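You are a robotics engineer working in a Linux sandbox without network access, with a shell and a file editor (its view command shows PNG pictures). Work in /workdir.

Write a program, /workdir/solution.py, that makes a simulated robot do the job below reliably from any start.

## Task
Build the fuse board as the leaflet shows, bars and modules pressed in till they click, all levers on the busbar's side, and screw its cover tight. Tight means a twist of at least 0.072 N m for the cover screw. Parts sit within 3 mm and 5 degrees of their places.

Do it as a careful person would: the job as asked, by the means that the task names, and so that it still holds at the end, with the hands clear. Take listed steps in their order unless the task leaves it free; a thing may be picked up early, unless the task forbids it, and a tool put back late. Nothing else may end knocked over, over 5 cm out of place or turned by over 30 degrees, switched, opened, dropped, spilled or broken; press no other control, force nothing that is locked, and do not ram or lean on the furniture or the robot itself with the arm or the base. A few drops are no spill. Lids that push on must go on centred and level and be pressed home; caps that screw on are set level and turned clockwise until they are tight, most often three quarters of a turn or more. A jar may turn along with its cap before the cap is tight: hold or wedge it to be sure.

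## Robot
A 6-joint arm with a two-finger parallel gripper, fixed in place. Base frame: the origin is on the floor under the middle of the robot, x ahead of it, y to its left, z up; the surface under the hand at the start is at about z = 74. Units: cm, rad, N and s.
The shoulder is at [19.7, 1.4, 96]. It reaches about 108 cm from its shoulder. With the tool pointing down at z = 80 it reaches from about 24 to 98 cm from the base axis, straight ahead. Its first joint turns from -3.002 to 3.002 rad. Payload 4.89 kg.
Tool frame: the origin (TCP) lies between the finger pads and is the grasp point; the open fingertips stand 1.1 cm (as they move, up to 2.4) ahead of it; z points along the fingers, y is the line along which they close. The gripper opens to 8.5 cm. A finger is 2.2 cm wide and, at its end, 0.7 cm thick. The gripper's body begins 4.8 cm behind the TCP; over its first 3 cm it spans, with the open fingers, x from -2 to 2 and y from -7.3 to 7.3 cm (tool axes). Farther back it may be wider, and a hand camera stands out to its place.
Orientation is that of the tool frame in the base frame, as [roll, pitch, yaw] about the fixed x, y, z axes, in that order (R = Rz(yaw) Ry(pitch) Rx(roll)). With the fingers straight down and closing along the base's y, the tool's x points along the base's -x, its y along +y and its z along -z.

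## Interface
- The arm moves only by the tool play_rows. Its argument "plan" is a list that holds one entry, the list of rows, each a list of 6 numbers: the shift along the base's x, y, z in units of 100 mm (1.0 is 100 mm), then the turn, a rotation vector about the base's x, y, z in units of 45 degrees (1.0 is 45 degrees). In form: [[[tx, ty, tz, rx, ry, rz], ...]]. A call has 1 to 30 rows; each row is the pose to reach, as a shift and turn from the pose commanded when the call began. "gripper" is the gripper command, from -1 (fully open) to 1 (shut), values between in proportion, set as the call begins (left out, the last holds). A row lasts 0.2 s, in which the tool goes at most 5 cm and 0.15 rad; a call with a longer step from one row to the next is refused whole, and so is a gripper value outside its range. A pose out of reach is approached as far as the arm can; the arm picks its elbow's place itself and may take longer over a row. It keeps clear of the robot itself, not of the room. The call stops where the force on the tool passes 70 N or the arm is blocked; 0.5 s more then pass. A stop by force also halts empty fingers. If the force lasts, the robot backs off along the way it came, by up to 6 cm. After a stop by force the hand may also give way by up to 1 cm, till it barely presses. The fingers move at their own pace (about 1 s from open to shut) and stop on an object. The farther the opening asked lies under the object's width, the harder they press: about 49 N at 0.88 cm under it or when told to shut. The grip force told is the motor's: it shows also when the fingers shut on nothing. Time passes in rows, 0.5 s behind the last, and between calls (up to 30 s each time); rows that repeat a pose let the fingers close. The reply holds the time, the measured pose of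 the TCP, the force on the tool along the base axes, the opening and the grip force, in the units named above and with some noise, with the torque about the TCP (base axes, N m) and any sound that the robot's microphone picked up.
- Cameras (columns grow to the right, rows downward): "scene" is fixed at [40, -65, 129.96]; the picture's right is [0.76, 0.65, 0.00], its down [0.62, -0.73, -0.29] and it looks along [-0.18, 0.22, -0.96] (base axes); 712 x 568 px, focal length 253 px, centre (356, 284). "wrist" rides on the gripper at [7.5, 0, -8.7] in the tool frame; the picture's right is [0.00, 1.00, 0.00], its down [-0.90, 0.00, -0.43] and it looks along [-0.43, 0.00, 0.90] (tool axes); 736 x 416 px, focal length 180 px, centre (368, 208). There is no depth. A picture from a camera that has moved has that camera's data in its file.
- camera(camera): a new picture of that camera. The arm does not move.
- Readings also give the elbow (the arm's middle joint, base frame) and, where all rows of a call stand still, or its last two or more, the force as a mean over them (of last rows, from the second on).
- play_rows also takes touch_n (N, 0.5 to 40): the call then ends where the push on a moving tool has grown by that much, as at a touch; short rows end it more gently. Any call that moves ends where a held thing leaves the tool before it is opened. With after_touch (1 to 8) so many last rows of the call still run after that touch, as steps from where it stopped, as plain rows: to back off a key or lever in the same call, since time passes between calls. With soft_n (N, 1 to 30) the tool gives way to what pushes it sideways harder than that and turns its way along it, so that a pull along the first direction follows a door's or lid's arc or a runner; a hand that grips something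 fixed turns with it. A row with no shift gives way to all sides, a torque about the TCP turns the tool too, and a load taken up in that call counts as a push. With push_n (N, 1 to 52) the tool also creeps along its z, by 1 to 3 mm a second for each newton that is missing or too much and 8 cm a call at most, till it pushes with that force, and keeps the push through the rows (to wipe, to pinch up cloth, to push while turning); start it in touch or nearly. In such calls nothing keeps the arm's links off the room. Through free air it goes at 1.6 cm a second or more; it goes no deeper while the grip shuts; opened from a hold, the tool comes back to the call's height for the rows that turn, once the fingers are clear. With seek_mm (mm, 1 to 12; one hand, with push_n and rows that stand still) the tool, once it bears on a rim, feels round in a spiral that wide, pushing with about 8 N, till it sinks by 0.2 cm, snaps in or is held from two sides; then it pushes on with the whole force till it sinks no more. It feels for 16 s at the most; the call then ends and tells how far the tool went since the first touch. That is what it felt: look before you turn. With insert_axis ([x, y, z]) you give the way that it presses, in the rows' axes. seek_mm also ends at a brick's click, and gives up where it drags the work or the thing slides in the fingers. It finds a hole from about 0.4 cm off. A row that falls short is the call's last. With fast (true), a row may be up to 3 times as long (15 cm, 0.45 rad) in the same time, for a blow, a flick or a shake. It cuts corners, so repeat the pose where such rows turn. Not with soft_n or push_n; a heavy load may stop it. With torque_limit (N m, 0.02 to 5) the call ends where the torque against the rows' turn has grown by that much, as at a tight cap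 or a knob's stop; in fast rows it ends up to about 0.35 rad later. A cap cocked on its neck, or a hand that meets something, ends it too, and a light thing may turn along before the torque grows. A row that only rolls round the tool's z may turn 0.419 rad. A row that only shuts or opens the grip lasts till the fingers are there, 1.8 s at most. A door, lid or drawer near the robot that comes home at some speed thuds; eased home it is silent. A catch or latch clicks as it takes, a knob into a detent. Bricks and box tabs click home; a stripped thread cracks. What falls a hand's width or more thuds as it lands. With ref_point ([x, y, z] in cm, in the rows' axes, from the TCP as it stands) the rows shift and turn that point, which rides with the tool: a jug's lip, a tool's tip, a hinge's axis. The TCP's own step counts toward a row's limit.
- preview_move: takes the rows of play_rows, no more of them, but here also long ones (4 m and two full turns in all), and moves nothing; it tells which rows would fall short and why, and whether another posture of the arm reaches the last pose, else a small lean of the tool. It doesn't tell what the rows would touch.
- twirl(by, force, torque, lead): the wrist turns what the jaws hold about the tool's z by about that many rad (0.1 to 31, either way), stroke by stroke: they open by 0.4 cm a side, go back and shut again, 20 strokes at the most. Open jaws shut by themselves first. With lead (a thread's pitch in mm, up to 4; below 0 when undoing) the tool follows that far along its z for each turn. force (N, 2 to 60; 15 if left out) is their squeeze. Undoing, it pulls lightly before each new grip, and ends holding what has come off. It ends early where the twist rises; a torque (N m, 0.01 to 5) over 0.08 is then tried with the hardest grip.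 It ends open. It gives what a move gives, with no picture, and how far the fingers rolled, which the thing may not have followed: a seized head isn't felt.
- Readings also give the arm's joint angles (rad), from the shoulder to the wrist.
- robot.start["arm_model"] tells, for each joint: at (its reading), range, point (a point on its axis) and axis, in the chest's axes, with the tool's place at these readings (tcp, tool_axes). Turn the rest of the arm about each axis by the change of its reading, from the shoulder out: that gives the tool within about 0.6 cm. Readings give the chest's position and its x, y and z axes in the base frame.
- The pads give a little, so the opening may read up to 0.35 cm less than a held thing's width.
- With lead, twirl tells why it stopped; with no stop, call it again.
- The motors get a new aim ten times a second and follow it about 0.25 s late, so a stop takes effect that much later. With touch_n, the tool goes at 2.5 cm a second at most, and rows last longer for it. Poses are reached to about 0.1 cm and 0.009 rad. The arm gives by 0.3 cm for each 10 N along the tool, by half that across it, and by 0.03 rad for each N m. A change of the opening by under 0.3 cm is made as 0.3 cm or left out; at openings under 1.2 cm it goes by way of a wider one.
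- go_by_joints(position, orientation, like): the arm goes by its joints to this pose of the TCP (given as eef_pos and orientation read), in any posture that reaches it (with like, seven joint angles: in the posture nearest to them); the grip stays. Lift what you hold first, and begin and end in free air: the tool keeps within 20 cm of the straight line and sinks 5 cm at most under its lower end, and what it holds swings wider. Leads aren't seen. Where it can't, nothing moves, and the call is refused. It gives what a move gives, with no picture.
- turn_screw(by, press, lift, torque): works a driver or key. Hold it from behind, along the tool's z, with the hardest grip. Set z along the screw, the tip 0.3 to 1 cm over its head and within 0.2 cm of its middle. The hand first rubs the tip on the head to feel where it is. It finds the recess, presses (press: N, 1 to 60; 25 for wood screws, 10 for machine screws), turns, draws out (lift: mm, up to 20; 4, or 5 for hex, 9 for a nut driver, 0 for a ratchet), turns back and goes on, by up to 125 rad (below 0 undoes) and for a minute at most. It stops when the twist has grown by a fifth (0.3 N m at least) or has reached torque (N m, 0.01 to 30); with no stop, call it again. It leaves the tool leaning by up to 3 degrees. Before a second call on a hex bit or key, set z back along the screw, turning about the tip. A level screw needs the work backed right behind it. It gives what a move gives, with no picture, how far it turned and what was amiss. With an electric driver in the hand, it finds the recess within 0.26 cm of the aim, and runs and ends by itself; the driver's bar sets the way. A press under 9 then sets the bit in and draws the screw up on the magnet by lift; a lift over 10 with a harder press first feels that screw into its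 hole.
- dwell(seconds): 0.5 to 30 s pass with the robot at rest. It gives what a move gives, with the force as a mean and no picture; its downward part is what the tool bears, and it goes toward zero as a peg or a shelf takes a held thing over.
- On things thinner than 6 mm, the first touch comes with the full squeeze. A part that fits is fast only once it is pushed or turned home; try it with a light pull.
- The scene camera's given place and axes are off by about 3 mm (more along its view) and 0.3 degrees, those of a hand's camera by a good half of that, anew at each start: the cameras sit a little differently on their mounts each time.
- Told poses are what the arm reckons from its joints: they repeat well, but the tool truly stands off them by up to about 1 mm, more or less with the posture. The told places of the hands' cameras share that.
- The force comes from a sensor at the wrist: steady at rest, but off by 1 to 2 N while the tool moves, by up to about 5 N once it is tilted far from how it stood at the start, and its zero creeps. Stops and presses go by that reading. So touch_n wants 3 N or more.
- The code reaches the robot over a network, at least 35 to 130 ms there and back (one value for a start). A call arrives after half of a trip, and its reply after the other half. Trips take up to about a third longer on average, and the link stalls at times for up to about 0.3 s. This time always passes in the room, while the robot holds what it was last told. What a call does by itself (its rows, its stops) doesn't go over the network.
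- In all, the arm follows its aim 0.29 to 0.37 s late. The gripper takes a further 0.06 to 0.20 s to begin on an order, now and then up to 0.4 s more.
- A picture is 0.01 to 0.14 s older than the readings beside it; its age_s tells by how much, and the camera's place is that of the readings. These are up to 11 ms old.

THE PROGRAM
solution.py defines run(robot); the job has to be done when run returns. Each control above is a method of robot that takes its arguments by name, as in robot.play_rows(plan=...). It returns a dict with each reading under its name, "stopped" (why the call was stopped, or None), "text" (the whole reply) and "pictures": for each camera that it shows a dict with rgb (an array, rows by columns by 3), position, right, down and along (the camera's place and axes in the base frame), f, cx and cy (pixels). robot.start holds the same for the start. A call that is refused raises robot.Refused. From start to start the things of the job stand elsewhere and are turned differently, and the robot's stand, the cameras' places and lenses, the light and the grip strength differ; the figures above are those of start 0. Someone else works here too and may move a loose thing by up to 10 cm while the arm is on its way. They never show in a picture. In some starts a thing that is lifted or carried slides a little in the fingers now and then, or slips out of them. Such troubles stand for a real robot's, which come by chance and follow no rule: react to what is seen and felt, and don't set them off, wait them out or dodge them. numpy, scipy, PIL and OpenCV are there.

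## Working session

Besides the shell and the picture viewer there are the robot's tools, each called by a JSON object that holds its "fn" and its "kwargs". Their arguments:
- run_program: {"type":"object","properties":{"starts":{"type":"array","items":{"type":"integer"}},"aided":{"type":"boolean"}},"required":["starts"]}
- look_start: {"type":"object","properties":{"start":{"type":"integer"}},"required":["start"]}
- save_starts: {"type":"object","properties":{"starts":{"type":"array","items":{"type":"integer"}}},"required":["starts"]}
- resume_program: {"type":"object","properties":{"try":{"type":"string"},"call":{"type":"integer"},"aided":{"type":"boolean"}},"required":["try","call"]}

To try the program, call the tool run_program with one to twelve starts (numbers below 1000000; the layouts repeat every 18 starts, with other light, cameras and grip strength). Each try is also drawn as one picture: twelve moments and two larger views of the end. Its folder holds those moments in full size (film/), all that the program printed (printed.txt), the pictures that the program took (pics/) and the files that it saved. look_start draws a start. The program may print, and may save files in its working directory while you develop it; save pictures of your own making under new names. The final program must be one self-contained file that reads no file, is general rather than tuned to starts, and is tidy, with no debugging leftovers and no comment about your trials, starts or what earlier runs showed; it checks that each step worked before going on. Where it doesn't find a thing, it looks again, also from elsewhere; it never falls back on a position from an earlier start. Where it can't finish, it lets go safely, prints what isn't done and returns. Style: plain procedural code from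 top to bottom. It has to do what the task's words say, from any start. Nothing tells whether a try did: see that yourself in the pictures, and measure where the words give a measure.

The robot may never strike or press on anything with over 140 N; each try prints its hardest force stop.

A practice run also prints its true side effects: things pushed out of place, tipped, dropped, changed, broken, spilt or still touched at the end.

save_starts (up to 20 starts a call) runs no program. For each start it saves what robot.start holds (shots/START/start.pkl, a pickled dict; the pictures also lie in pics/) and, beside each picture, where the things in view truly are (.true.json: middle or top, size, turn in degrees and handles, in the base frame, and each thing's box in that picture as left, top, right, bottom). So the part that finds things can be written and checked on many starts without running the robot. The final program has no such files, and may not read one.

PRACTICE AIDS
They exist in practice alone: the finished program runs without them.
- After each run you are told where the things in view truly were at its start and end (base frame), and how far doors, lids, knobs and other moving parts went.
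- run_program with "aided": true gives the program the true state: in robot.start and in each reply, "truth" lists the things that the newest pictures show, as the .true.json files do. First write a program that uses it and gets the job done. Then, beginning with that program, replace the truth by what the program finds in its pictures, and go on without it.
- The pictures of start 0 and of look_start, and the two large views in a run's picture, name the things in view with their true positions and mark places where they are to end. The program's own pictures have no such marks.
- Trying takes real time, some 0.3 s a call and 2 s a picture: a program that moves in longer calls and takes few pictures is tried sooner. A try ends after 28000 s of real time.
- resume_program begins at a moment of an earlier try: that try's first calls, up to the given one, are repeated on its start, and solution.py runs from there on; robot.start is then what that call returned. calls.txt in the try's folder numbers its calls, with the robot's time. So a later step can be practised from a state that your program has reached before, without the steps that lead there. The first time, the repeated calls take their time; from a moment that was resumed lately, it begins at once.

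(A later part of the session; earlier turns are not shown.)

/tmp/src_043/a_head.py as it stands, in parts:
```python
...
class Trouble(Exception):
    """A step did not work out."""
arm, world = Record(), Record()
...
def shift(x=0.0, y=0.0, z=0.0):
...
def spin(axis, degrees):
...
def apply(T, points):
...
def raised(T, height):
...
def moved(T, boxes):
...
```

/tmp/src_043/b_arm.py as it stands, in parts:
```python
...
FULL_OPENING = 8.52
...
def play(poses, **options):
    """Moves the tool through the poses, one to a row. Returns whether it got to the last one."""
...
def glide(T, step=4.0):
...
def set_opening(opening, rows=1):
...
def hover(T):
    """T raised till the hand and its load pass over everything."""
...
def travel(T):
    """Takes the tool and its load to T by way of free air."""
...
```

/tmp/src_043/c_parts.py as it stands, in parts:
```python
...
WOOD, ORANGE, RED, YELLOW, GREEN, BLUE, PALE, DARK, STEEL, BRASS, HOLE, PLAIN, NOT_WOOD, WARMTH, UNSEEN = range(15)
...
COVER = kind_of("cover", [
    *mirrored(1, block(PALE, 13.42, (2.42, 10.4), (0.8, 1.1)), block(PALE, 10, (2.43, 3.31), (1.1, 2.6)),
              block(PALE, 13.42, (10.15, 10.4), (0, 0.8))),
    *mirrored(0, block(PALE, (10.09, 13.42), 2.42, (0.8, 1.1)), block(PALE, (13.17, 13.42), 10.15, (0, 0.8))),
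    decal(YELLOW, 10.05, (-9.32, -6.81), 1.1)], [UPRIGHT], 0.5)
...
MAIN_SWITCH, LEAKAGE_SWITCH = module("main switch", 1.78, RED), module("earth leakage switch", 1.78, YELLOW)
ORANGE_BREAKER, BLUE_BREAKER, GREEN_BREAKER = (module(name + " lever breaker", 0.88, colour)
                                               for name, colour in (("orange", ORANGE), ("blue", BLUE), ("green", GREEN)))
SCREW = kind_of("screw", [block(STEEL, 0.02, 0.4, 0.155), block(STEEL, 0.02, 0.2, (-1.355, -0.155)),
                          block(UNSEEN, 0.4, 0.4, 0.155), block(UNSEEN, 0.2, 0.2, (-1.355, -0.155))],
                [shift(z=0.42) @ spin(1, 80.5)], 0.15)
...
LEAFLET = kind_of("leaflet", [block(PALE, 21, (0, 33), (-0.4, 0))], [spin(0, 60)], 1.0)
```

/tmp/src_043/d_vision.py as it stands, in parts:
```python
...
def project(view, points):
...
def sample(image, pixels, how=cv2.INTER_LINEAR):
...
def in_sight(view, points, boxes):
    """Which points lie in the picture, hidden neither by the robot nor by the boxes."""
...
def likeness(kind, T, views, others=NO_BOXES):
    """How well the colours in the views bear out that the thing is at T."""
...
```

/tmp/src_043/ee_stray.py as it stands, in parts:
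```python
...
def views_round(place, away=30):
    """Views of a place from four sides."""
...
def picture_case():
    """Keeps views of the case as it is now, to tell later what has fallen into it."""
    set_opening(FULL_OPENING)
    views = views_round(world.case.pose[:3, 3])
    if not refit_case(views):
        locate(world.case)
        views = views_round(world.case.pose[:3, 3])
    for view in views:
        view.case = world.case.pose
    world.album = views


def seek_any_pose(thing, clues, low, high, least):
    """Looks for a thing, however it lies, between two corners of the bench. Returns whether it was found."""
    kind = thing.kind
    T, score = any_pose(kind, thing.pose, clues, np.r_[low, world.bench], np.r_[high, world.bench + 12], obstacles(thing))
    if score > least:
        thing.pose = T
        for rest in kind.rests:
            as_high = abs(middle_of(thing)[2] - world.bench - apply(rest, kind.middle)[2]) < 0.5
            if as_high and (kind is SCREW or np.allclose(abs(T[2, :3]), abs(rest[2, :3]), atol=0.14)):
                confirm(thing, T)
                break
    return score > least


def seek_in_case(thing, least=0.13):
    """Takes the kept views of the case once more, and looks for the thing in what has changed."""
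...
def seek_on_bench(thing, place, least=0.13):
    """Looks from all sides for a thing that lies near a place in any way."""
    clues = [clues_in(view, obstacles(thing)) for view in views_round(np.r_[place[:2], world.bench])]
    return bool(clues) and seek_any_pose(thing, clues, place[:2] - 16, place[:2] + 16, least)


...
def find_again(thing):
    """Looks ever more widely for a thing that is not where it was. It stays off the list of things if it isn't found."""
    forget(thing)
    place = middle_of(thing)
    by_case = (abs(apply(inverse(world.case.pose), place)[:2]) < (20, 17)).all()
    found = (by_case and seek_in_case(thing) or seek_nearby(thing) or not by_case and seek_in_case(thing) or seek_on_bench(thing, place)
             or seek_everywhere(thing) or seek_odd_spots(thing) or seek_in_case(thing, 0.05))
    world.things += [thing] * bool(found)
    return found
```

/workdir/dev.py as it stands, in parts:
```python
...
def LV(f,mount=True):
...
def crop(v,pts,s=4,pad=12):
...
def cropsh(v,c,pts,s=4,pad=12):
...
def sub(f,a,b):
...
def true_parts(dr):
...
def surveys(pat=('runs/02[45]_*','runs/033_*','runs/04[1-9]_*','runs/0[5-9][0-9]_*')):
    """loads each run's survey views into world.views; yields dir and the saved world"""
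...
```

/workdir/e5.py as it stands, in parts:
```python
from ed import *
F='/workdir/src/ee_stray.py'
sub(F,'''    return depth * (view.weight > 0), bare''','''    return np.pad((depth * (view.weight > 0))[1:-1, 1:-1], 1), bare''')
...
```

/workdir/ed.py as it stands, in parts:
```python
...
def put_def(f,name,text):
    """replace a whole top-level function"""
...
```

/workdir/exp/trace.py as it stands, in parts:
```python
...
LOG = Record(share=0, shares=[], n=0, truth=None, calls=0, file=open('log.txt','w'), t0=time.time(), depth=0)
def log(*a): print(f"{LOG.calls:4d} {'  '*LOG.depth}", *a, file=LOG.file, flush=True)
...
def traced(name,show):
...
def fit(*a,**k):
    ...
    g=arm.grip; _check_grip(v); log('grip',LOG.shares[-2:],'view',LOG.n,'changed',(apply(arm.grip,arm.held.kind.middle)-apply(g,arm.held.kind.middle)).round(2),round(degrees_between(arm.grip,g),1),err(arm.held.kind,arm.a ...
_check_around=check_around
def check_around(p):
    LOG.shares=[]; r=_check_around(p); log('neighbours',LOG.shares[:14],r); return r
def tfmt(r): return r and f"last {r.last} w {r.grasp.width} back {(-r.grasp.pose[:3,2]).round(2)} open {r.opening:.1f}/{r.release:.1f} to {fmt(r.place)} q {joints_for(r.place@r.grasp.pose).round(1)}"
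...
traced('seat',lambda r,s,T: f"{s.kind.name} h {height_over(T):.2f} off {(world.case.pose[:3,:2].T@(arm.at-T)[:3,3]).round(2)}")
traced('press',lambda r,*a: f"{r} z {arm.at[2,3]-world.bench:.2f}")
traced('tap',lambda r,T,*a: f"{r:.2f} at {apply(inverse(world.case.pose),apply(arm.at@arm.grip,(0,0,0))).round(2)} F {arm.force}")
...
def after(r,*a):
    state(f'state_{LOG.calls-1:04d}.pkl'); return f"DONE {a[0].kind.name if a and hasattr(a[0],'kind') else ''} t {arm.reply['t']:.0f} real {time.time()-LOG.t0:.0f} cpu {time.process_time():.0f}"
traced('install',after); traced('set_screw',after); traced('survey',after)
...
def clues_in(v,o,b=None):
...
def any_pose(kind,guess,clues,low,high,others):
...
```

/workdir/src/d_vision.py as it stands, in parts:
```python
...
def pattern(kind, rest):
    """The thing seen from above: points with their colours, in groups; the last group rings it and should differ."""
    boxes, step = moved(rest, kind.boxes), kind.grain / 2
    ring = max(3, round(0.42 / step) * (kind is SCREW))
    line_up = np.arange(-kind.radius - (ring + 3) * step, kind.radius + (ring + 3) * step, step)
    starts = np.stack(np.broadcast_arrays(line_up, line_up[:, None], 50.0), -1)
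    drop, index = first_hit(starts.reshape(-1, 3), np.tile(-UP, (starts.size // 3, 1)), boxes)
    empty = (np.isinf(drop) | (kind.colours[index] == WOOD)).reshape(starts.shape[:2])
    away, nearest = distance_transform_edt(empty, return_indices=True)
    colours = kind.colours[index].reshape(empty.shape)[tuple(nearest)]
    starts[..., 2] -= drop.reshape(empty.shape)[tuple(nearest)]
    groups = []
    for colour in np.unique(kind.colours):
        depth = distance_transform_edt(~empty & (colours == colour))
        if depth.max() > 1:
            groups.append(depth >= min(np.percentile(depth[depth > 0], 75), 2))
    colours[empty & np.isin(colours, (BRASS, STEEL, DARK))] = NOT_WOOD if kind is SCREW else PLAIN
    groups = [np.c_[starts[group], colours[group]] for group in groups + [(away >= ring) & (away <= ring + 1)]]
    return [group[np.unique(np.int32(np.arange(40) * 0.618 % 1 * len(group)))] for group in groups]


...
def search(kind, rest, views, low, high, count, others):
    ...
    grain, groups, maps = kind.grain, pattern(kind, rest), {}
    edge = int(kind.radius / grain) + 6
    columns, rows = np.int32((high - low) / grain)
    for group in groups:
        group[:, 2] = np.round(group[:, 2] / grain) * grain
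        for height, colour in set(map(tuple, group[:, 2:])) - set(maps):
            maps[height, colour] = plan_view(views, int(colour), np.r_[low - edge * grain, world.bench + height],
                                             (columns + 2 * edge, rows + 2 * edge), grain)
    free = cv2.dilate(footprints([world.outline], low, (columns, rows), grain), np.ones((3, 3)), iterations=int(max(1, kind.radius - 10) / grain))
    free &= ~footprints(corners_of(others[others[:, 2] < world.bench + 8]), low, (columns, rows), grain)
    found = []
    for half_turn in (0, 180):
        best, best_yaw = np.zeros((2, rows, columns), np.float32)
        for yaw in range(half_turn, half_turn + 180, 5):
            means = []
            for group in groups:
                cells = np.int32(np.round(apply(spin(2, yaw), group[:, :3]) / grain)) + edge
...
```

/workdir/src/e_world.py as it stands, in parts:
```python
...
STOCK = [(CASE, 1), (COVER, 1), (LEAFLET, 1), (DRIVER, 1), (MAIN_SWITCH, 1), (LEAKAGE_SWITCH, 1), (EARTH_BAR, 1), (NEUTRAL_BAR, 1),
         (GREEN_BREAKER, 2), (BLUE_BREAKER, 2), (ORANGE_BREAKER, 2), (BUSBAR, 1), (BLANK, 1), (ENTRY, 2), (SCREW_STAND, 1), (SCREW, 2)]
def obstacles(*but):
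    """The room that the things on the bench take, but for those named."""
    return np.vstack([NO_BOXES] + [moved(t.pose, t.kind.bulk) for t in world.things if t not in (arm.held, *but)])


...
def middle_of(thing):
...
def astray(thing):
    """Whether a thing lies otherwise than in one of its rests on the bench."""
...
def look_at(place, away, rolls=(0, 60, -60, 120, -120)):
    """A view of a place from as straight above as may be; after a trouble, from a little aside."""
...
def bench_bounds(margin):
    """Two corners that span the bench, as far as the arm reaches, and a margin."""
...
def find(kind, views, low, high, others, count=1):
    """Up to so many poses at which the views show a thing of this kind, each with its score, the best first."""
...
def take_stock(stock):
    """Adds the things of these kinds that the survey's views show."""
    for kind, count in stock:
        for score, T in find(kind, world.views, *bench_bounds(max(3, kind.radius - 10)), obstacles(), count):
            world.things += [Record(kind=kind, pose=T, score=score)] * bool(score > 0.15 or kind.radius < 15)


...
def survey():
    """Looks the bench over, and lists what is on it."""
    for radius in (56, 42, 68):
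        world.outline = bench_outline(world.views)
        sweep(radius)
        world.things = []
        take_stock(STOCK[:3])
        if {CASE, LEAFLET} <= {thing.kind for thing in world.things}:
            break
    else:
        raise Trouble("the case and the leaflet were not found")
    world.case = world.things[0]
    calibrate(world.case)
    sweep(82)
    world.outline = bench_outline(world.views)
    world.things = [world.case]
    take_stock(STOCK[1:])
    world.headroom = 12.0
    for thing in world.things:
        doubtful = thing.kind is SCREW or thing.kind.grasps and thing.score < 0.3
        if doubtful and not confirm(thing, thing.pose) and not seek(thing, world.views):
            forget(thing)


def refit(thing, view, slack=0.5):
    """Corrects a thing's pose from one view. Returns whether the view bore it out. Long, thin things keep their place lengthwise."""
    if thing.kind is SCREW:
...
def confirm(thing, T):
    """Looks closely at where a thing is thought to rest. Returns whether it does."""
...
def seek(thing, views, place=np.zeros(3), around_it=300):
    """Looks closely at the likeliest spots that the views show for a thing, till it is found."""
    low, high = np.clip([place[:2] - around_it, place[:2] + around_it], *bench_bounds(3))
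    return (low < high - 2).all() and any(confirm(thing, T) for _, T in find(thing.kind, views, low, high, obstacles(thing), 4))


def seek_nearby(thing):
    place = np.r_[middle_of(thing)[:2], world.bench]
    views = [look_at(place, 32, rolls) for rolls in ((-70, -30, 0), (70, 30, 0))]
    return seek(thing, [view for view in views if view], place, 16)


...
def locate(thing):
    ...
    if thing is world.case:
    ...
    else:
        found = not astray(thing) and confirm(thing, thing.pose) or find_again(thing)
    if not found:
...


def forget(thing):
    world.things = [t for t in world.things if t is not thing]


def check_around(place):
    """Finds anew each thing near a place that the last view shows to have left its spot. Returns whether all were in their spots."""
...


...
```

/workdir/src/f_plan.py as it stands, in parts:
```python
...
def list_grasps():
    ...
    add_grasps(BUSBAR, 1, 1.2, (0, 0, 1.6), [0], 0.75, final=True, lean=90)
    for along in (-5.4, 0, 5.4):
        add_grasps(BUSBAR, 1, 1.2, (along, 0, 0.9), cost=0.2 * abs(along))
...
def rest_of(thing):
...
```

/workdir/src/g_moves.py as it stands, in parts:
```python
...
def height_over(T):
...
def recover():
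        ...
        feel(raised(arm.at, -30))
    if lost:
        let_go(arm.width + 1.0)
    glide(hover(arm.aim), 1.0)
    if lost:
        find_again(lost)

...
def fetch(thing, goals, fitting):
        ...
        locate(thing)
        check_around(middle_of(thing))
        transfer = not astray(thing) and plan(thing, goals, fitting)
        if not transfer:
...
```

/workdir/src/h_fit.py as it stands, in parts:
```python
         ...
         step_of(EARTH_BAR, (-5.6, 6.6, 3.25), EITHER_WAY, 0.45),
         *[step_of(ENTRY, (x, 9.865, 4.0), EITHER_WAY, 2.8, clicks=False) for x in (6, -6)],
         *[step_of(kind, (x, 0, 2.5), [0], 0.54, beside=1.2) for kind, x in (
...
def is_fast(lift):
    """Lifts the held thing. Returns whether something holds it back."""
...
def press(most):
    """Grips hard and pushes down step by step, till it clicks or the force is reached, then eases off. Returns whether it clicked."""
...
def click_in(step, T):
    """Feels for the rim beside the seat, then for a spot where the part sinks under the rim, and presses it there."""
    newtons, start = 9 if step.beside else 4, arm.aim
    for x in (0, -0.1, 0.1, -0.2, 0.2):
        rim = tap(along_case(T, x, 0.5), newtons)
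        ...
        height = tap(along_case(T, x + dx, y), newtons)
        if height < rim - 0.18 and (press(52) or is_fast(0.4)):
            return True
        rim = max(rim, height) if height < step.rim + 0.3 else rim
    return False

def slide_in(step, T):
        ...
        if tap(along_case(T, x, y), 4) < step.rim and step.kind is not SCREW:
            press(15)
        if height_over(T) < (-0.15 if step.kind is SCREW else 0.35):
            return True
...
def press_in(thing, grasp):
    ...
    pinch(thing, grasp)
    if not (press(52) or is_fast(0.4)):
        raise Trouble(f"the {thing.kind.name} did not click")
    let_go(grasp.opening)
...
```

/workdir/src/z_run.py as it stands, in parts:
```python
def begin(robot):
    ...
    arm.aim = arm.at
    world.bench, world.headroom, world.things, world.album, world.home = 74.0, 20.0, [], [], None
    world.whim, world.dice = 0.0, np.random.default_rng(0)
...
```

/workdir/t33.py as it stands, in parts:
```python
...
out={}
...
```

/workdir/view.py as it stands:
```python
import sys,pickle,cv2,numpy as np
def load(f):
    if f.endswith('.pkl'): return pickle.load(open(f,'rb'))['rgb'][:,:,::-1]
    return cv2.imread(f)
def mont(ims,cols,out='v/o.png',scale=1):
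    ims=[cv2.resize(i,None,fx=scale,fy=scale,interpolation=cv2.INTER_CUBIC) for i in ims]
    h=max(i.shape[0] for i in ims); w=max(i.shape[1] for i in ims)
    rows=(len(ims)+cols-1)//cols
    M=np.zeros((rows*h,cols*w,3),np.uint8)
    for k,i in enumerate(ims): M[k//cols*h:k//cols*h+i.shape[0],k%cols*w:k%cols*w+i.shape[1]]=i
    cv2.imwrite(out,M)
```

```bash
cd /workdir && cat ed.py dev.py anys.py bench_any.py; cat cases.txt | head -30; cat t55.py; ls; ls runs 2>/dev/null | tail -30
```

```text
def sub(f,a,b):
    f=f if '/' in f else __import__('glob').glob(f'/workdir/src/{f}_*')[0]
    s=open(f).read(); assert s.count(a)==1,(f,a,s.count(a)); open(f,'w').write(s.replace(a,b))
def put_def(f,name,text):
    """replace a whole top-level function"""
    import re
    f=f if '/' in f else __import__('glob').glob(f'/workdir/src/{f}_*')[0]
    s=open(f).read(); m=re.search(r'^def '+name+r'\(.*?(?=\n\n\n|\n*\Z)',s,re.S|re.M); assert m,name
    open(f,'w').write(s[:m.start()]+text.strip('\n')+s[m.end():] if text else s[:m.start()-3]+s[m.end():])
import glob,pickle,sys,time
import numpy as np
src=''.join(open(f).read() for f in sorted(glob.glob('/workdir/src/*.py')))
exec(compile(src,'solution','exec'),globals())
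from view import mont
arm.aim=np.eye(4); arm.base=np.array([6,0,96.]); world.bench=74.0; arm.load=NO_BOXES; arm.held=None
RUNS={int(d.split('start')[1])%18:d for d in sorted(glob.glob('/workdir/runs/02[12]_start*')) if len(glob.glob(d+'/snap_c*'))}
KIND={'fuse board case':CASE,'fuse board cover':COVER,'busbar':BUSBAR,'cable entry':ENTRY,'blanking module':BLANK,'earth bar':EARTH_BAR,'neutral bar':NEUTRAL_BAR,'main switch':MAIN_SWITCH,'earth leakage switch':LEAKAGE_SWITCH,'orange lever breaker':ORANGE_BREAKER,'blue lever breaker':BLUE_BREAKER,'green lever breaker':GREEN_BREAKER}
def P(f): return pickle.load(open(f,'rb'))
def V(f,cam='wrist'):
    d=P(f) if isinstance(f,str) else f
    arm.at=pose(Rotation.from_euler('xyz',d['orientation']).as_matrix(),d['eef_pos']); arm.opening=d.get('opening',d.get('gripper_width',8.5))
    return view_of(cam,d['pictures'][cam] if 'pictures' in d else d)
def reset():
    world.mount={'wrist':np.eye(4),'scene':np.eye(4)}; world.tints={'wrist':[],'scene':[]}; world.bench=74.0
reset()
PAL=np.array([(60,110,150),(0,140,255),(0,0,255),(0,255,255),(0,255,0),(255,80,0),(255,255,255),(120,0,120),(0,0,0),(0,150,150),(0,0,0),(0,0,0)],np.float32)
def show(v):
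    S=np.stack(v.shades,-1).astype(np.float32)/255
    return np.uint8(np.clip(S@PAL,0,255)*(0.4+0.6*(v.weight>0))[...,None])
def bgr(v): return np.uint8(np.clip(v.rgb,0,255))[:,:,::-1].copy()
def overlay(v,kind,T,others=NO_BOXES,s=4,pad=10):
    pts=apply(T,kind.points); uv=project(v,pts); seen=in_sight(v,pts,np.vstack([moved(T,kind.boxes),others]))
    im=cv2.resize(bgr(v),None,fx=s,fy=s,interpolation=cv2.INTER_CUBIC)
    for u in uv[seen]: cv2.circle(im,(int(((u[0]+.5)*s-.5)*16),int(((u[1]+.5)*s-.5)*16)),14,(255,0,255),-1,cv2.LINE_AA,4)
    lo=np.maximum((uv.min(0)-pad)*s,0).astype(int); hi=((uv.max(0)+pad)*s).astype(int)
    return im[lo[1]:hi[1],lo[0]:hi[0]]
def LV(f,mount=True):
    d=P(f); d['rgb']=cv2.imdecode(d['png'],1); arm.at=d['at']; arm.opening=d['opening']; arm.load=d['load']
    if mount: world.mount['wrist']=d['mount']
    v=view_of(d['cam'],d); v.d=d; return v
def LS(dr):
    s=P(dr+'/start.pkl'); arm.base=np.array(s['chest position'])+6*np.array(s['chest axes'][0]); arm.load=NO_BOXES
    return s,[V(s,c) for c in s['pictures']]
NAMED={k.name:k for k,_ in STOCK}
def LW(f):
    w=P(f); world.things=[Record(kind=NAMED[t[0]],pose=t[1],score=t[2] if len(t)>2 else 1) for t in w['things']]; world.case=world.things[0]
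    world.outline=w['outline']; world.mount['wrist']=w['mount']; world.tints=w['tints']; world.bench=w['bench']; world.headroom=12.0; world.whim=0; world.dice=np.random.default_rng(0)
    if w.get('blocks'): world.case.kind=kind_of('case',w['blocks'],[UPRIGHT],0.5)
    arm.held=None; arm.load=NO_BOXES
    return w
def crop(v,pts,s=4,pad=12):
    uv=project(v,pts); lo=np.maximum(np.int32(uv.min(0)-pad),0); hi=np.int32(uv.max(0)+pad)
    return cv2.resize(bgr(v)[lo[1]:hi[1],lo[0]:hi[0]],None,fx=s,fy=s,interpolation=cv2.INTER_CUBIC)
def cropsh(v,c,pts,s=4,pad=12):
    uv=project(v,pts); lo=np.maximum(np.int32(uv.min(0)-pad),0); hi=np.int32(uv.max(0)+pad)
    return cv2.resize(np.dstack([v.shades[c]]*3)[lo[1]:hi[1],lo[0]:hi[0]],None,fx=s,fy=s,interpolation=cv2.INTER_NEAREST)
def truth(v,name,near=None):
    m=[q for q in v.d['truth'] if name in q['name']]
    return m[0] if near is None else min(m,key=lambda q:np.linalg.norm(q['centre']-near))
FULL=kind_of('case',CASE.blocks+[(c,b+s.site[:3,3]) for s in STEPS if s.kind is not SCREW for c,b in s.kind.blocks],[UPRIGHT],.5)
def layouts():
    for dr in sorted(glob.glob('/workdir/runs/02[45]_*')):
        reset(); w=LW(dr+'/world.pkl'); s=P(dr+'/start.pkl'); arm.base=np.array(s['chest position'])+6*np.array(s['chest axes'][0])
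        yield dr
def sub(f,a,b):
    s=open(f).read(); assert s.count(a)==1,(f,a,s.count(a)); open(f,'w').write(s.replace(a,b))
import re as _re, json
def start_view(dr,cam):
    d=json.load(open(f'{dr}/pics/000_{cam}.json')); d['rgb']=cv2.imread(f'{dr}/pics/000_{cam}.png')[:,:,::-1].copy()
    s=P(f"/workdir/shots/{int(dr.split('start')[1])%18}/start.pkl"); arm.load=NO_BOXES
    arm.at=pose(Rotation.from_euler('xyz',s['orientation']).as_matrix(),s['eef_pos']); arm.opening=8.5
    return view_of(cam,d)
def true_parts(dr):
    n=int(dr.split('start')[1])%18; txt=open('/workdir/starts.txt').read().split('=== start ')[n+1]
    return [(m[0],np.array(eval(m[1])),float(m[2]),float(m[3])) for m in _re.findall(r'\n   ([a-z ]+) (\[.*?\]) \[.*?\] (\S+) (\S+)',txt)]
def surveys(pat=('runs/02[45]_*','runs/033_*','runs/04[1-9]_*','runs/0[5-9][0-9]_*')):
    """loads each run's survey views into world.views; yields dir and the saved world"""
    for dr in sorted(sum((glob.glob('/workdir/'+p) for p in pat),[])):
        st=sorted(glob.glob(dr+'/state_00*'))
        if not st or not glob.glob(dr+'/view_010*'): continue
        reset(); w=LW(st[0]); s=P(f"/workdir/shots/{int(dr.split('start')[1])%18}/start.pkl")
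        arm.base=np.array(s['chest position'])+6*np.array(s['chest axes'][0])
        world.views=[start_view(dr,c) for c in ('scene','wrist')]
        for f in sorted(glob.glob(dr+'/view_*'))[:26]:
            d=P(f)
            if abs(np.linalg.norm(d['at'][:3,2]-(0,0,-1)))<0.65 and d['position'][2]-74>32.5 and not d.get('held'): world.views.append(LV(f,False))
        yield dr,w
from dev import *
def load_any(run,n):
    dr=glob.glob(f'/workdir/runs/{run}')[0]; d=P(f'{dr}/any_{n}.pkl'); reset(); LW(f'{dr}/astate_{n}.pkl'); s=P(f"/workdir/shots/{int(dr.split('start')[1])%18}/start.pkl"); arm.base=np.array(s['chest position'])+6*np.array(s['chest axes'][0])
    world.case.pose=d['case']; cl=[]
    for a,b,c in d['ids']:
        if b: w=LV(f'{dr}/view_{b:03d}.pkl'); w.case=c
        cl.append(clues_in(LV(f'{dr}/view_{a:03d}.pkl'),d['others'],w if b else None))
    arm.load=NO_BOXES; k=NAMED[d['kind']]; c=apply(d['T'],k.middle)
    m=[q for v in cl for q in v.view.d['truth'] or [] if k.name in q['name'] and (k is not COVER or 'screw' not in q['name']) and (k is not SCREW or 'driver' not in q['name'])]
    d['truth']=min(m,key=lambda q:np.linalg.norm(q['centre']-c)) if m else None
    return d,k,cl
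def pics(d,k,cl,T,size=190,pad=16,news=True):
    ims=[]
    for c in cl:
        v=c.view; im=overlay(v,k,T,d['others'],3,pad); u=project(v,apply(T,k.points)); lo=np.maximum(np.int32(u.min(0)-pad),0); hi=np.int32(u.max(0)+pad)
        nw=np.uint8(255*np.dstack([c.news,c.news*.6,np.max(c.edges,0)])[lo[1]:hi[1],lo[0]:hi[0]])
        ims+=[cv2.resize(i,(size,size),interpolation=cv2.INTER_AREA) if i.size else np.zeros((size,size,3),np.uint8) for i in ((im,nw) if news else (im,))]
    return ims
if __name__=='__main__':
    ims=[]
    for a in sys.argv[1:]:
        run,n=a.split(':'); d,k,cl=load_any(run,int(n)); ims+=pics(d,k,cl,d['T'])
    mont(ims,8)
from anys import *
from multiprocessing import Pool
import os
def one(a):
    d,k,cl=load_any(*a); q=d['truth']; exec(os.environ.get('PRE',''),globals()); t0=time.time()
    if os.environ.get('PRE'): d,k,cl=load_any(*a)
    g=d['guess'].copy(); g[:3,:3]=world.case.pose[:3,:3]; g[:3,3]+=(2,1,0)
    T,s=any_pose(k,g,cl,d['low'],d['high'],d['others']); c=apply(T,k.middle)
    inside=q is not None and (q['centre'][:2]>d['low'][:2]).all() and (q['centre'][:2]<d['high'][:2]).all() and min([np.linalg.norm(middle_of(t)-q['centre']) for t in world.things if t.kind is k]+[9])>1
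    return a,k.name,s,(np.linalg.norm(c-q['centre']) if inside else None),(abs(np.degrees(np.arccos(T[2,2]))-q['tilt']) if inside else None),time.time()-t0
if __name__=='__main__':
    cases=[(a.split(':')[0],int(n)) for a in sys.argv[1:] for n in a.split(':')[1].split(',')]
    with Pool(2) as p: R=p.map(one,cases,1)
    print(' '.join(f"{a[0][-3:]}:{a[1]} {n[:3]} {s:.2f} "+('-' if e is None else f"{e:.1f}/{t:.0f}"+('!' if e>.4 else ''))+' |' for a,n,s,e,t,_ in R))
    print('bad',sum(e is not None and e>.4 for _,_,_,e,_,_ in R),'of',sum(e is not None for _,_,_,e,_,_ in R),'t',np.mean([r[-1] for r in R]).round(1))
043_start102:1,3,7 043_start103:1,2 043_start104:1,3,4,5,7,9,11,12,13,16,18 043_start105:1,3,5,7,8,9,10,11,13,14,16,18,20
from dev import *
dr='runs/045_start117'; LW(dr+'/state_0625.pkl')
d=P(f'{dr}/view_115.pkl'); world.tints=d['tints']; v=LV(f'{dr}/view_115.pkl')
world.things=[Record(kind=NAMED[n],pose=T) for n,T in d['things']]
others=obstacles(); p=np.array([37.9,-52.7])
for k in (ORANGE_BREAKER,BLUE_BREAKER,GREEN_BREAKER):
    for s,T in find(k,[v],p-3,p+3,others): 
        print(k.name,s,T.round(2)[:3].tolist(),likeness(k,T,[v],others),[(len(g),set(g[:,3].tolist())) for g in pattern(k,pose(T[:3,:3]))])
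anys.py
bench_any.py
build.sh
cases.txt
crop.py
dev.py
drops.py
e1.py
e2.py
e3.py
e4.py
e5.py
ed.py
exp
f1.py
f2.py
f2m.py
f3.py
f4.py
fitdev.py
found042.pkl
lf.py
lg
log.txt
lr
lt
meas.py
mkres.py
pics
runs
shots
slips.py
solution.py
src
st1.py
st2.py
st3.py
start0
starts.txt
sumlog.py
t1.py
t10.py
t11.py
t12.py
t13.py
t14.py
t15.py
t16.py
t17.py
t18.py
t19.py
t2.py
t20.py
t21.py
t22.py
t23.py
t24.py
t25.py
t26.py
t27.py
t28.py
t29.py
t3.py
t30.py
t31.py
t32.py
t33.py
t34.py
t35.py
t36.py
t37.py
t38.py
t39.py
t4.py
t40.py
t41.py
t42.py
t43.py
t44.py
t45.py
t46.py
t5.py
t50.py
t51.py
t52.py
t53.py
t54.py
t55.py
t6.py
t7.py
t8.py
t9.py
v
view.py
041_start83
042_start100
042_start101
042_start90
042_start91
042_start92
042_start93
042_start94
042_start95
042_start96
042_start97
042_start98
042_start99
043_start102
043_start103
043_start104
043_start105
044_start54
045_start108
045_start109
045_start110
045_start111
045_start112
045_start113
045_start114
045_start115
045_start116
045_start117
045_start118
045_start119
```

```bash
cd /workdir && cp -r src /tmp/src_045 && cat > /tmp/e.py <<'EOF'
import sys; sys.path.insert(0,'/workdir')
from ed import *
E='/workdir/src/e_world.py'; EE='/workdir/src/ee_stray.py'
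# pattern centred on the thing
sub('d','''    starts = np.stack(np.broadcast_arrays(line_up, line_up[:, None], 50.0), -1)
''','''    starts = np.stack(np.broadcast_arrays(line_up, line_up[:, None], 50.0), -1) + apply(rest, kind.middle)
''')
sub('d','''np.ones((3, 3)), iterations=int(max(1, kind.radius - 10) / grain))''','''None, iterations=int(1 / grain))''')
sub(E,'*bench_bounds(max(3, kind.radius - 10))','*bench_bounds(3)')
sub(E,'''    take_stock(STOCK[1:])
''','''    take_stock(STOCK[1:])
    if not any(thing.kind is LEAFLET for thing in world.things):
        raise Trouble("the leaflet was not found")
''')
sub(E,'''            forget(thing)


def refit(''','''            forget(thing)
    world.views = []


def refit(''')
sub(E,'if t not in (arm.held, *but)])','if t not in (arm.held, *world.gone, *but)])')
sub(E,'''    views = [look_at(place, 32, rolls) for rolls in ((-70, -30, 0), (70, 30, 0))]
    return seek(thing, [view for view in views if view], place, 16)''','''    views = list(filter(None, [look_at(place, 32, rolls) for rolls in ((-70, -30, 0), (70, 30, 0))]))
    mark_gone(views, place)
    return seek(thing, views, place, 16)''')
sub(E,'found = not astray(thing) and confirm(thing, thing.pose) or find_again(thing)','found = not astray(thing) and thing not in world.gone and confirm(thing, thing.pose) or find_again(thing)')
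put_def(E,'forget','''def forget(thing):
    world.things, world.gone = ([t for t in things if t is not thing] for things in (world.things, world.gone))''')
put_def(E,'check_around','''def mark_gone(views, place):
    """Notes the loose things near a place that the views show to have left their spots."""
    for thing in world.things:
        kind, others = thing.kind, obstacles(thing)
        if kind.grasps and kind is not SCREW and thing is not arm.held and np.linalg.norm(middle_of(thing) - place) < 18 + kind.radius:
            clear = [view for view in views if in_sight(view, apply(thing.pose, kind.points), others).mean() > 0.75]
            if clear and fit(kind, thing.pose, clear, others)[1] < 0.22:
                world.gone.append(thing)


def find_the_gone():
    """Finds anew the things that have left their spots."""
    for _ in world.things:
        if world.gone:
            find_again(world.gone[0])''')
sub('g','''        check_around(middle_of(thing))
''','''        mark_gone([world.view], middle_of(thing))
        find_the_gone()
''')
sub('g','''    if lost:
        find_again(lost)
''','''    if lost:
        find_again(lost)
    find_the_gone()
''')
sub('z','world.things, world.album, world.home = 74.0, 20.0, [], [], None','world.things, world.gone, world.album, world.home = 74.0, 20.0, [], [], [], None')
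put_def(EE,'seek_any_pose','''def is_twin(kind, T, views):
    """Whether the views show a module at T with the lever of another kind of the same shape."""
    points = apply(T, [(x, -0.96, 7.4) for x in (-0.4, 0, 0.4)])
    for twins in ({MAIN_SWITCH: RED, LEAKAGE_SWITCH: YELLOW}, {ORANGE_BREAKER: ORANGE, BLUE_BREAKER: BLUE, GREEN_BREAKER: GREEN}):
        if kind in twins:
            shades = {k: sum(sample(view.shades[colour], project(view, points)).mean() for view in views) for k, colour in twins.items()}
            return max(shades.values()) > shades[kind] + 150
    return False


def seek_any_pose(thing, clues, low, high, least):
    """Looks for a thing, however it lies, between two corners of the bench. Returns whether it was found."""
    kind, others = thing.kind, obstacles(thing)
    for _ in range(4):
        T, score = any_pose(kind, thing.pose, clues, np.r_[low, world.bench], np.r_[high, world.bench + 12], others)
        if score <= least:
            break
        if is_twin(kind, T, [clue.view for clue in clues]):
            others = np.vstack([others, moved(T, kind.bulk)])
            continue
        thing.pose = T
        for rest in kind.rests:
            as_high = abs(middle_of(thing)[2] - world.bench - apply(rest, kind.middle)[2]) < 0.5
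            if as_high and (kind is SCREW or np.allclose(abs(T[2, :3]), abs(rest[2, :3]), atol=0.14)):
                confirm(thing, T)
                break
        return True
    return False''')
sub(EE,'''    clues = [clues_in(view, obstacles(thing)) for view in views_round(np.r_[place[:2], world.bench])]
''','''    views = views_round(np.r_[place[:2], world.bench])
    mark_gone(views, np.r_[place[:2], world.bench])
    clues = [clues_in(view, obstacles(thing)) for view in views]
''')
sub(EE,'''    found = (by_case and seek_in_case(thing) or seek_nearby(thing) or not by_case and seek_in_case(thing) or seek_on_bench(thing, place)
''','''    found = (by_case and seek_in_case(thing) or seek_nearby(thing) or seek_on_bench(thing, place) or not by_case and seek_in_case(thing)
''')
sub(EE,'''    world.things += [thing] * bool(found)
''','''    world.things, world.views = world.things + [thing] * bool(found), []
''')
# clicks
put_def('h','is_fast','')
put_def('h','press','''def press(most, depth=0.8):
    """Grips hard and pushes down step by step, till it clicks or the force or the depth is reached, then eases off."""
    set_opening(0, 4)
    start, force = arm.at, arm.force[2]
    while arm.force[2] - force < most and height_over(start) > -depth and not clicked():
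        if not play([raised(arm.aim, -0.2)] * 3):
            break
    glide(raised(arm.aim, max(0, height_over(arm.aim) - 0.05)), 0.3)


def clicked():
    return "snap" in arm.heard''')
sub('h','''    newtons, start = 9 if step.beside else 4, arm.aim
''','''    newtons, start, presses = 9 if step.beside else 4, arm.aim, 0
''')
sub('h','''        if height < rim - 0.18 and (press(52) or is_fast(0.4)):
            return True
        rim = max(rim, height) if height < step.rim + 0.3 else rim
    return False''','''        if height < rim - 0.18:
            press(52)
            presses += 1
        if clicked() or presses == 3:
            break
        rim = max(rim, height) if height < step.rim + 0.3 else rim
    return clicked()''')
sub('h','            press(15)\n','            press(15, height_over(T) + 0.6)\n')
sub('h','EITHER_WAY, 2.8, clicks=False','EITHER_WAY, 2.9, clicks=False')
sub('h','''    if not (press(52) or is_fast(0.4)):
''','''    press(52)
    if not clicked():
''')
sub('h','''    forget(thing)
    blocks =''','''    forget(thing)
    arm.heard = ""
    blocks =''')
sub('g','''    set_opening(FULL_OPENING)
    travel(hover(thing.pose @ grasp.pose))''','''    arm.heard = ""
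    set_opening(FULL_OPENING)
    travel(hover(thing.pose @ grasp.pose))''')
sub('f','for along in (-5.4, 0, 5.4):','for along in (-4.5, 0.9, 4.5):')
T='/workdir/exp/trace.py'
sub(T,'''_check_around=check_around
def check_around(p):
    LOG.shares=[]; r=_check_around(p); log('neighbours',LOG.shares[:14],r); return r''','''_mark_gone=mark_gone
def mark_gone(v,p):
    LOG.shares=[]; _mark_gone(v,p); log('neighbours',LOG.shares[:14],[t.kind.name for t in world.gone] or '')''')
sub(T,'''traced('press',lambda r,*a: f"{r} z''','''traced('press',lambda r,*a: f"{clicked()} z''')
sub(T,'''cpu {time.process_time():.0f}"''','''cpu {time.process_time():.0f} mem {__import__('resource').getrusage(0).ru_maxrss//1000}"''')
sub('/workdir/dev.py',"world.bench=74.0\nreset()","world.bench=74.0; world.gone=[]\nreset()")
EOF
python /tmp/e.py && cat t52.py && python t55.py; ls t4*.py t3*.py | xargs grep -l surveys
```

```text
from dev import *
for dr,w in surveys(('runs/045_start109',)):
    print(len(world.views)); world.things=world.things[:2]; others=obstacles()
    T0=shift(82.1,-58,74)@spin(2,-133+90)@LEAFLET.rests[0]
    for T in [T0,shift(82.1,-58,74)@spin(2,-133-90)@LEAFLET.rests[0]]+search(LEAFLET,LEAFLET.rests[0],world.views,*bench_bounds(16),10,others):
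        sharp=sorted(world.views,key=lambda v:-sample(v.weight,project(v,apply(T,[LEAFLET.middle])))[0,0])[:12]
        S,sh=register(LEAFLET,T,sharp,others,2.5)
        print(apply(T,LEAFLET.middle).round(1),round(heading(T[:3,0])),apply(S,LEAFLET.middle).round(1),round(heading(S[:3,0])),round(sh,2),round(likeness(LEAFLET,S,world.views,others),2))
orange lever breaker 0.08704303195073947 [[0.0, -0.86, -0.51, 37.85], [0.0, 0.51, -0.86, -49.02], [1.0, 0.0, 0.0, 74.88]] 0.24867832933305173 [(19, {1.0}), (40, {6.0}), (40, {1.0, 6.0})]
blue lever breaker 0.7051941475155253 [[-0.0, 0.86, 0.5, 35.92], [-0.0, -0.5, 0.86, -55.99], [1.0, 0.0, 0.0, 74.88]] 0.9057004293329293 [(19, {5.0}), (40, {6.0}), (40, {5.0, 6.0})]
green lever breaker 0.25389690706114776 [[0.0, -0.86, -0.52, 39.73], [0.0, 0.52, -0.86, -49.56], [1.0, 0.0, 0.0, 74.88]] 0.7170163158982127 [(19, {4.0}), (40, {6.0}), (40, {4.0, 6.0})]
t33.py
```

```bash
cd /workdir && cat t33.py; cat > t56.py <<'EOF'
from dev import *
from multiprocessing import Pool
def one(dr):
    for dr,w in surveys((dr,)):
        old=list(world.things); t0=time.time()
        world.things=[world.case]; take_stock(STOCK[1:])
        tp=true_parts(dr); out=[]
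        for k,n in STOCK[1:]:
            mine=[t for t in world.things if t.kind is k]; olds=[t for t in old if t.kind is k]
            if len(mine)<n: out.append(f'MISSING {k.name} (old had {len(olds)})')
            for t in mine:
                m=[p for p in tp if k.name in p[0] and (k is not COVER or 'screw' not in p[0]) and (k is not SCREW or p[0].endswith('screw'))]
                e=min([np.linalg.norm((p[1]-middle_of(t))[:2]) for p in m]+[99]) if m else -1
                eo=min([np.linalg.norm((middle_of(o)-middle_of(t))[:2]) for o in olds]+[99])
                if e>1.0 and eo>0.6 or e<0 and eo>1 or t.score<0.25: out.append(f'{k.name} s{t.score:.2f} e{e:.1f} eo{eo:.1f}')
        return dr[-12:]+f' {len(world.views)}v {time.time()-t0:.0f}s '+'; '.join(out), [(t.kind.name,t.score) for t in world.things[1:]]
    return dr+' none',[]
if __name__=='__main__':
    drs=[d for a in sys.argv[1:] for d in sorted(glob.glob('runs/'+a))]; S={}
    with Pool(2) as p:
        for line,sc in p.imap(one,drs):
            print(line,flush=True)
            for n,s in sc: S.setdefault(n,[]).append(s)
    for n,s in S.items(): print(n,np.percentile(s,[0,10,50]).round(2))
EOF
timeout 570 python t56.py '045_*'
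```

```text
from dev import *
out={}
for dr,w in surveys(('runs/02[45]_*','runs/033_*','runs/04[1-9]_*')):
    low = arm.base[:2] - (25, 135)
    tp=np.array([p[1][:2] for p in true_parts(dr)]); t0=time.time()
    o0=bench_outline(world.views[:2]); t0=time.time()-t0; o=bench_outline(world.views); o1=bench_outline(world.views[:4])
    print(int(dr.split('start')[1])%18,o[0].round(),round(heading(o[1]-o[0])),'d',abs(o-o0).max().round(),abs(o-o1).max().round(),'in',round(min(cv2.pointPolygonTest(o,tuple(map(float,p)),True) for p in tp),1),end=' | ')
    if dr[-2:] in('93','95','79','75'):
        for v in world.views: v.shades+= [np.uint8(np.clip(v.rgb[...,k],0,255)) for k in (2,1,0)]
        im=np.uint8(255*np.dstack([plan_view(world.views,len(v.shades)-3+k,np.r_[low,74],(320,340),.5) for k in range(3)]))
        cv2.polylines(im,[np.int32((o-low)*2)],True,(255,0,255),1); out[dr]=im
print(t0); mont(list(out.values()),4)
045_start108 12v 46s 
045_start109 23v 57s leaflet s0.21 e-1.0 eo99.0
045_start110 14v 50s 
045_start111 11v 49s neutral bar s0.21 e0.1 eo0.1; orange lever breaker s0.16 e24.0 eo59.3; cable entry s0.23 e0.1 eo0.1; screw s0.16 e-1.0 eo99.0
045_start112 14v 51s orange lever breaker s0.12 e0.1 eo0.2
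045_start113 14v 53s screw s0.22 e-1.0 eo13.9
045_start114 14v 52s 
045_start115 14v 51s main switch s0.11 e0.2 eo0.1; green lever breaker s0.25 e0.3 eo0.2; blue lever breaker s0.23 e0.3 eo0.2; blue lever breaker s0.19 e0.1 eo0.1; orange lever breaker s0.22 e0.2 eo0.1; orange lever breaker s0.22 e0.2 eo0.1
045_start116 14v 49s 
045_start117 14v 51s 
045_start118 12v 46s screwdriver s0.24 e-1.0 eo0.0; screw s0.28 e-1.0 eo55.0
045_start119 14v 44s 
cover [0.36 0.53 0.69]
leaflet [0.21 0.27 0.36]
screwdriver [0.24 0.28 0.37]
main switch [0.11 0.33 0.45]
earth leakage switch [0.31 0.33 0.48]
earth bar [0.41 0.45 0.6 ]
neutral bar [0.21 0.31 0.42]
green lever breaker [0.25 0.27 0.39]
blue lever breaker [0.19 0.26 0.41]
orange lever breaker [0.12 0.22 0.37]
busbar [0.3  0.32 0.48]
blanking module [0.45 0.5  0.54]
cable entry [0.23 0.34 0.47]
screw stand [0.27 0.31 0.56]
screw [0.16 0.29 0.52]
```

```bash
cd /workdir && cat > t57.py <<'EOF'
from dev import *
for dr,w in surveys(('runs/045_start111','runs/045_start115','runs/045_start112')):
    print(dr)
    for t in world.things:
        if 'breaker' in t.kind.name or 'switch' in t.kind.name:
            o=obstacles(t); c=middle_of(t)
            sharp=sorted(world.views,key=lambda v:-sample(v.weight,project(v,c[None]))[0,0])[:4]
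            sh=fit(t.kind,t.pose,sharp,o)[1]
            print('  ',t.kind.name[:10],c.round(0),'rest',rest_of(t),'old',round(t.score,2),'share',round(sh,2),'like',round(likeness(t.kind,t.pose,world.views,o),2),'twins',[round(likeness(k,t.pose,world.views,o),2) for k in ((ORANGE_BREAKER,BLUE_BREAKER,GREEN_BREAKER) if 'breaker' in t.kind.name else (MAIN_SWITCH,LEAKAGE_SWITCH))])
EOF
python t57.py
```

```text
/workdir/runs/045_start111
   main switc [ 48. -55.  76.] rest 2 old 0.3 share 0.56 like 0.53 twins [np.float64(0.53), np.float64(0.11)]
   earth leak [ 34. -85.  76.] rest 2 old 0.47 share 0.56 like 0.77 twins [np.float64(0.14), np.float64(0.77)]
   green leve [ 39. -67.  78.] rest 0 old 0.37 share 0.58 like 0.58 twins [np.float64(0.1), np.float64(0.1), np.float64(0.58)]
   green leve [ 65. -83.  78.] rest 0 old 0.3 share 0.61 like 0.49 twins [np.float64(0.09), np.float64(0.09), np.float64(0.49)]
   blue lever [ 48. -74.  78.] rest 0 old 0.49 share 0.62 like 0.76 twins [np.float64(0.13), np.float64(0.76), np.float64(0.13)]
   blue lever [ 39. -76.  78.] rest 0 old 0.32 share 0.5 like 0.62 twins [np.float64(0.11), np.float64(0.62), np.float64(0.11)]
   orange lev [ 29. -67.  78.] rest 0 old 0.3 share 0.52 like 0.59 twins [np.float64(0.59), np.float64(0.11), np.float64(0.11)]
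/workdir/runs/045_start112
   main switc [ 53. -54.  78.] rest 0 old 0.38 share 0.61 like 0.61 twins [np.float64(0.61), np.float64(0.11)]
   earth leak [ 58. -67.  76.] rest 2 old 0.48 share 0.77 like 0.68 twins [np.float64(0.13), np.float64(0.68)]
   green leve [ 45. -68.  78.] rest 0 old 0.46 share 0.64 like 0.71 twins [np.float64(0.13), np.float64(0.13), np.float64(0.71)]
   green leve [ 34. -63.  78.] rest 0 old 0.34 share 0.63 like 0.53 twins [np.float64(0.1), np.float64(0.1), np.float64(0.53)]
   blue lever [ 41. -58.  78.] rest 0 old 0.34 share 0.64 like 0.53 twins [np.float64(0.09), np.float64(0.53), np.float64(0.09)]
   blue lever [ 37. -77.  78.] rest 0 old 0.26 share 0.63 like 0.41 twins [np.float64(0.07), np.float64(0.41), np.float64(0.07)]
   orange lev [ 48. -59.  78.] rest 0 old 0.32 share 0.66 like 0.49 twins [np.float64(0.49), np.float64(0.09), np.float64(0.09)]
   orange lev [ 30. -67.  78.] rest 0 old 0.13 share 0.65 like 0.47 twins [np.float64(0.47), np.float64(0.08), np.float64(0.08)]
/workdir/runs/045_start115
   main switc [ 32. -40.  78.] rest 0 old 0.11 share 0.33 like 0.32 twins [np.float64(0.32), np.float64(0.06)]
   earth leak [ 24. -71.  76.] rest 2 old 0.27 share 0.51 like 0.57 twins [np.float64(0.1), np.float64(0.57)]
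   green leve [ 36. -59.  78.] rest 0 old 0.26 share 0.47 like 0.5 twins [np.float64(0.09), np.float64(0.09), np.float64(0.5)]
   green leve [ 35. -68.  78.] rest 0 old 0.25 share 0.51 like 0.5 twins [np.float64(0.09), np.float64(0.09), np.float64(0.5)]
   blue lever [ 49. -68.  78.] rest 0 old 0.23 share 0.43 like 0.55 twins [np.float64(0.1), np.float64(0.55), np.float64(0.1)]
   blue lever [ 37. -50.  78.] rest 0 old 0.19 share 0.44 like 0.44 twins [np.float64(0.08), np.float64(0.44), np.float64(0.08)]
   orange lev [ 27. -57.  78.] rest 0 old 0.22 share 0.44 like 0.53 twins [np.float64(0.53), np.float64(0.09), np.float64(0.09)]
   orange lev [ 42. -48.  78.] rest 0 old 0.22 share 0.46 like 0.51 twins [np.float64(0.51), np.float64(0.09), np.float64(0.09)]
```

```bash
cd /workdir && grep -n -i "orange" runs/045_start111/log.txt | head -8 | cut -c1-250; cat > t58.py <<'EOF'
from dev import *
for dr,w in surveys(('runs/045_start111',)):
    tp=[p for p in true_parts(dr) if 'orange' in p[0]]; print(tp, len(world.things))
    p=[q[1] for q in tp if np.linalg.norm(q[1][:2]-(29,-67))>3][0]
    sharp=sorted(world.views,key=lambda v:-sample(v.weight,project(v,p[None]))[0,0])[:4]
    mont([crop(v,p+np.array([[-7,-7,0],[7,7,0],[7,-7,0],[-7,7,0]]),3,2) for v in sharp],4)
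    print(find(ORANGE_BREAKER,world.views,p[:2]-3,p[:2]+3,obstacles()))
    print([(t.kind.name,middle_of(t).round(1)) for t in world.things if np.linalg.norm(middle_of(t)-p)<12])
EOF
python t58.py; cat view.py
```

```text
14:  32    find orange lever breaker [(0.3, [28.8, -66.7]), (0.17, [83.6, -89.3])]
22:  34    confirm orange lever breaker False view 15 [ 83.6  -89.29  74.  ] yaw 32.4 up [0. 0. 1.] err [ 12.1  -20.79  -0.03] tyaw -123.0 tilt 0
23:  34    find orange lever breaker [(0.17, [83.6, -89.3]), (0.07, [83.3, -100.0]), (0.07, [90.0, -91.8]), (0.06, [67.2, -64.0])]
24:  34    confirm orange lever breaker False view 15 [ 83.6  -89.29  74.  ] yaw 32.4 up [0. 0. 1.] err [ 12.1  -20.79  -0.03] tyaw -123.0 tilt 0
25:  34    confirm orange lever breaker False view 15 [ 83.6  -89.29  74.  ] yaw 32.4 up [0. 0. 1.] err [ 12.1  -20.79  -0.03] tyaw -123.0 tilt 0
26:  34    confirm orange lever breaker False view 15 [ 83.6  -89.29  74.  ] yaw 32.4 up [0. 0. 1.] err [ 12.1  -20.79  -0.03] tyaw -123.0 tilt 0
27:  36      find orange lever breaker [(0.14, [71.5, -68.6])]
28:  36    confirm orange lever breaker False view 16 [ 83.6  -89.29  74.  ] yaw 32.4 up [0. 0. 1.] err [ 12.1  -20.79  -0.03] tyaw -123.0 tilt 0
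[('orange lever breaker', array([ 28.6, -66.5,  77.9]), -133.0, 0.0), ('orange lever breaker', array([ 71.5, -68.5,  77.9]), -123.0, 0.0)] 19
[(np.float64(0.08429043950513773), array([[ -0.54575558,   0.83794444,   0.        ,  71.5550622 ],
       [ -0.83794444,  -0.54575558,   0.        , -68.49945837],
       [  0.        ,   0.        ,   1.        ,  74.        ],
       [  0.        ,   0.        ,   0.        ,   1.        ]]))]
[]
import sys,pickle,cv2,numpy as np
def load(f):
    if f.endswith('.pkl'): return pickle.load(open(f,'rb'))['rgb'][:,:,::-1]
    return cv2.imread(f)
def mont(ims,cols,out='v/o.png',scale=1):
    ims=[cv2.resize(i,None,fx=scale,fy=scale,interpolation=cv2.INTER_CUBIC) for i in ims]
    h=max(i.shape[0] for i in ims); w=max(i.shape[1] for i in ims)
    rows=(len(ims)+cols-1)//cols
    M=np.zeros((rows*h,cols*w,3),np.uint8)
    for k,i in enumerate(ims): M[k//cols*h:k//cols*h+i.shape[0],k%cols*w:k%cols*w+i.shape[1]]=i
    cv2.imwrite(out,M)
```

```bash
cd /workdir && cat > t58.py <<'EOF'
from dev import *
for dr,w in surveys(('runs/045_start111',)):
    p=np.array([71.5,-68.5,77.9]); box=p+np.array([[-7,-7,0],[7,7,0],[7,-7,0],[-7,7,0]])
    sharp=sorted(world.views,key=lambda v:-sample(v.weight,project(v,p[None]))[0,0])[:3]+[LV(dr+'/view_016.pkl',False)]
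    T=shift(71.55,-68.5,74)@spin(2,-123)
    ims=[]
    for v in sharp:
        ims+=[cv2.resize(i,(240,240)) for i in (crop(v,box,3,2),cropsh(v,ORANGE,box,3,2),cropsh(v,PALE,box,3,2))]
        print(likeness(ORANGE_BREAKER,T,[v],obstacles()),fit(ORANGE_BREAKER,T,[v],obstacles())[1],v.rgb[tuple(np.int32(project(v,apply(T,(0,-.96,7.75)))[::-1]+.5))],v.rgb[tuple(np.int32(project(v,apply(T,(0,1.6,7)))[::-1]+.5))],v.rgb[tuple(np.int32(project(v,apply(T,(4,0,0)))[::-1]+.5))])
    mont(ims,6); print(world.tints['wrist'][:3])
EOF
python t58.py
```

```text
0.14700714973494744 0.6676035768476966 [254.6153  189.92236 126.20618] [252.97984 250.60008 241.348  ] [225.62312 164.29605 111.65438]
0.07026149663890238 0.6873823191209871 [254.97913 252.26389 233.42433] [254.99525 254.72617 253.55928] [224.11188 165.46832 114.70319]
0.15537999301757438 0.8524710884300896 [251.34566 216.76521 184.77599] [239.79176 235.68161 227.54906] [153.71352 115.54456  80.04481]
0.22156163384316996 0.8310483798956786 [254.66339  178.9722   114.887596] [254.68109 253.487   248.90671] [214.68819 155.60571 103.80534]
[array([1.3014715 , 1.        , 0.76456684], dtype=float32), array([1.3066366 , 1.        , 0.76018876], dtype=float32), array([1.3231454 , 1.        , 0.73778254], dtype=float32)]
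```

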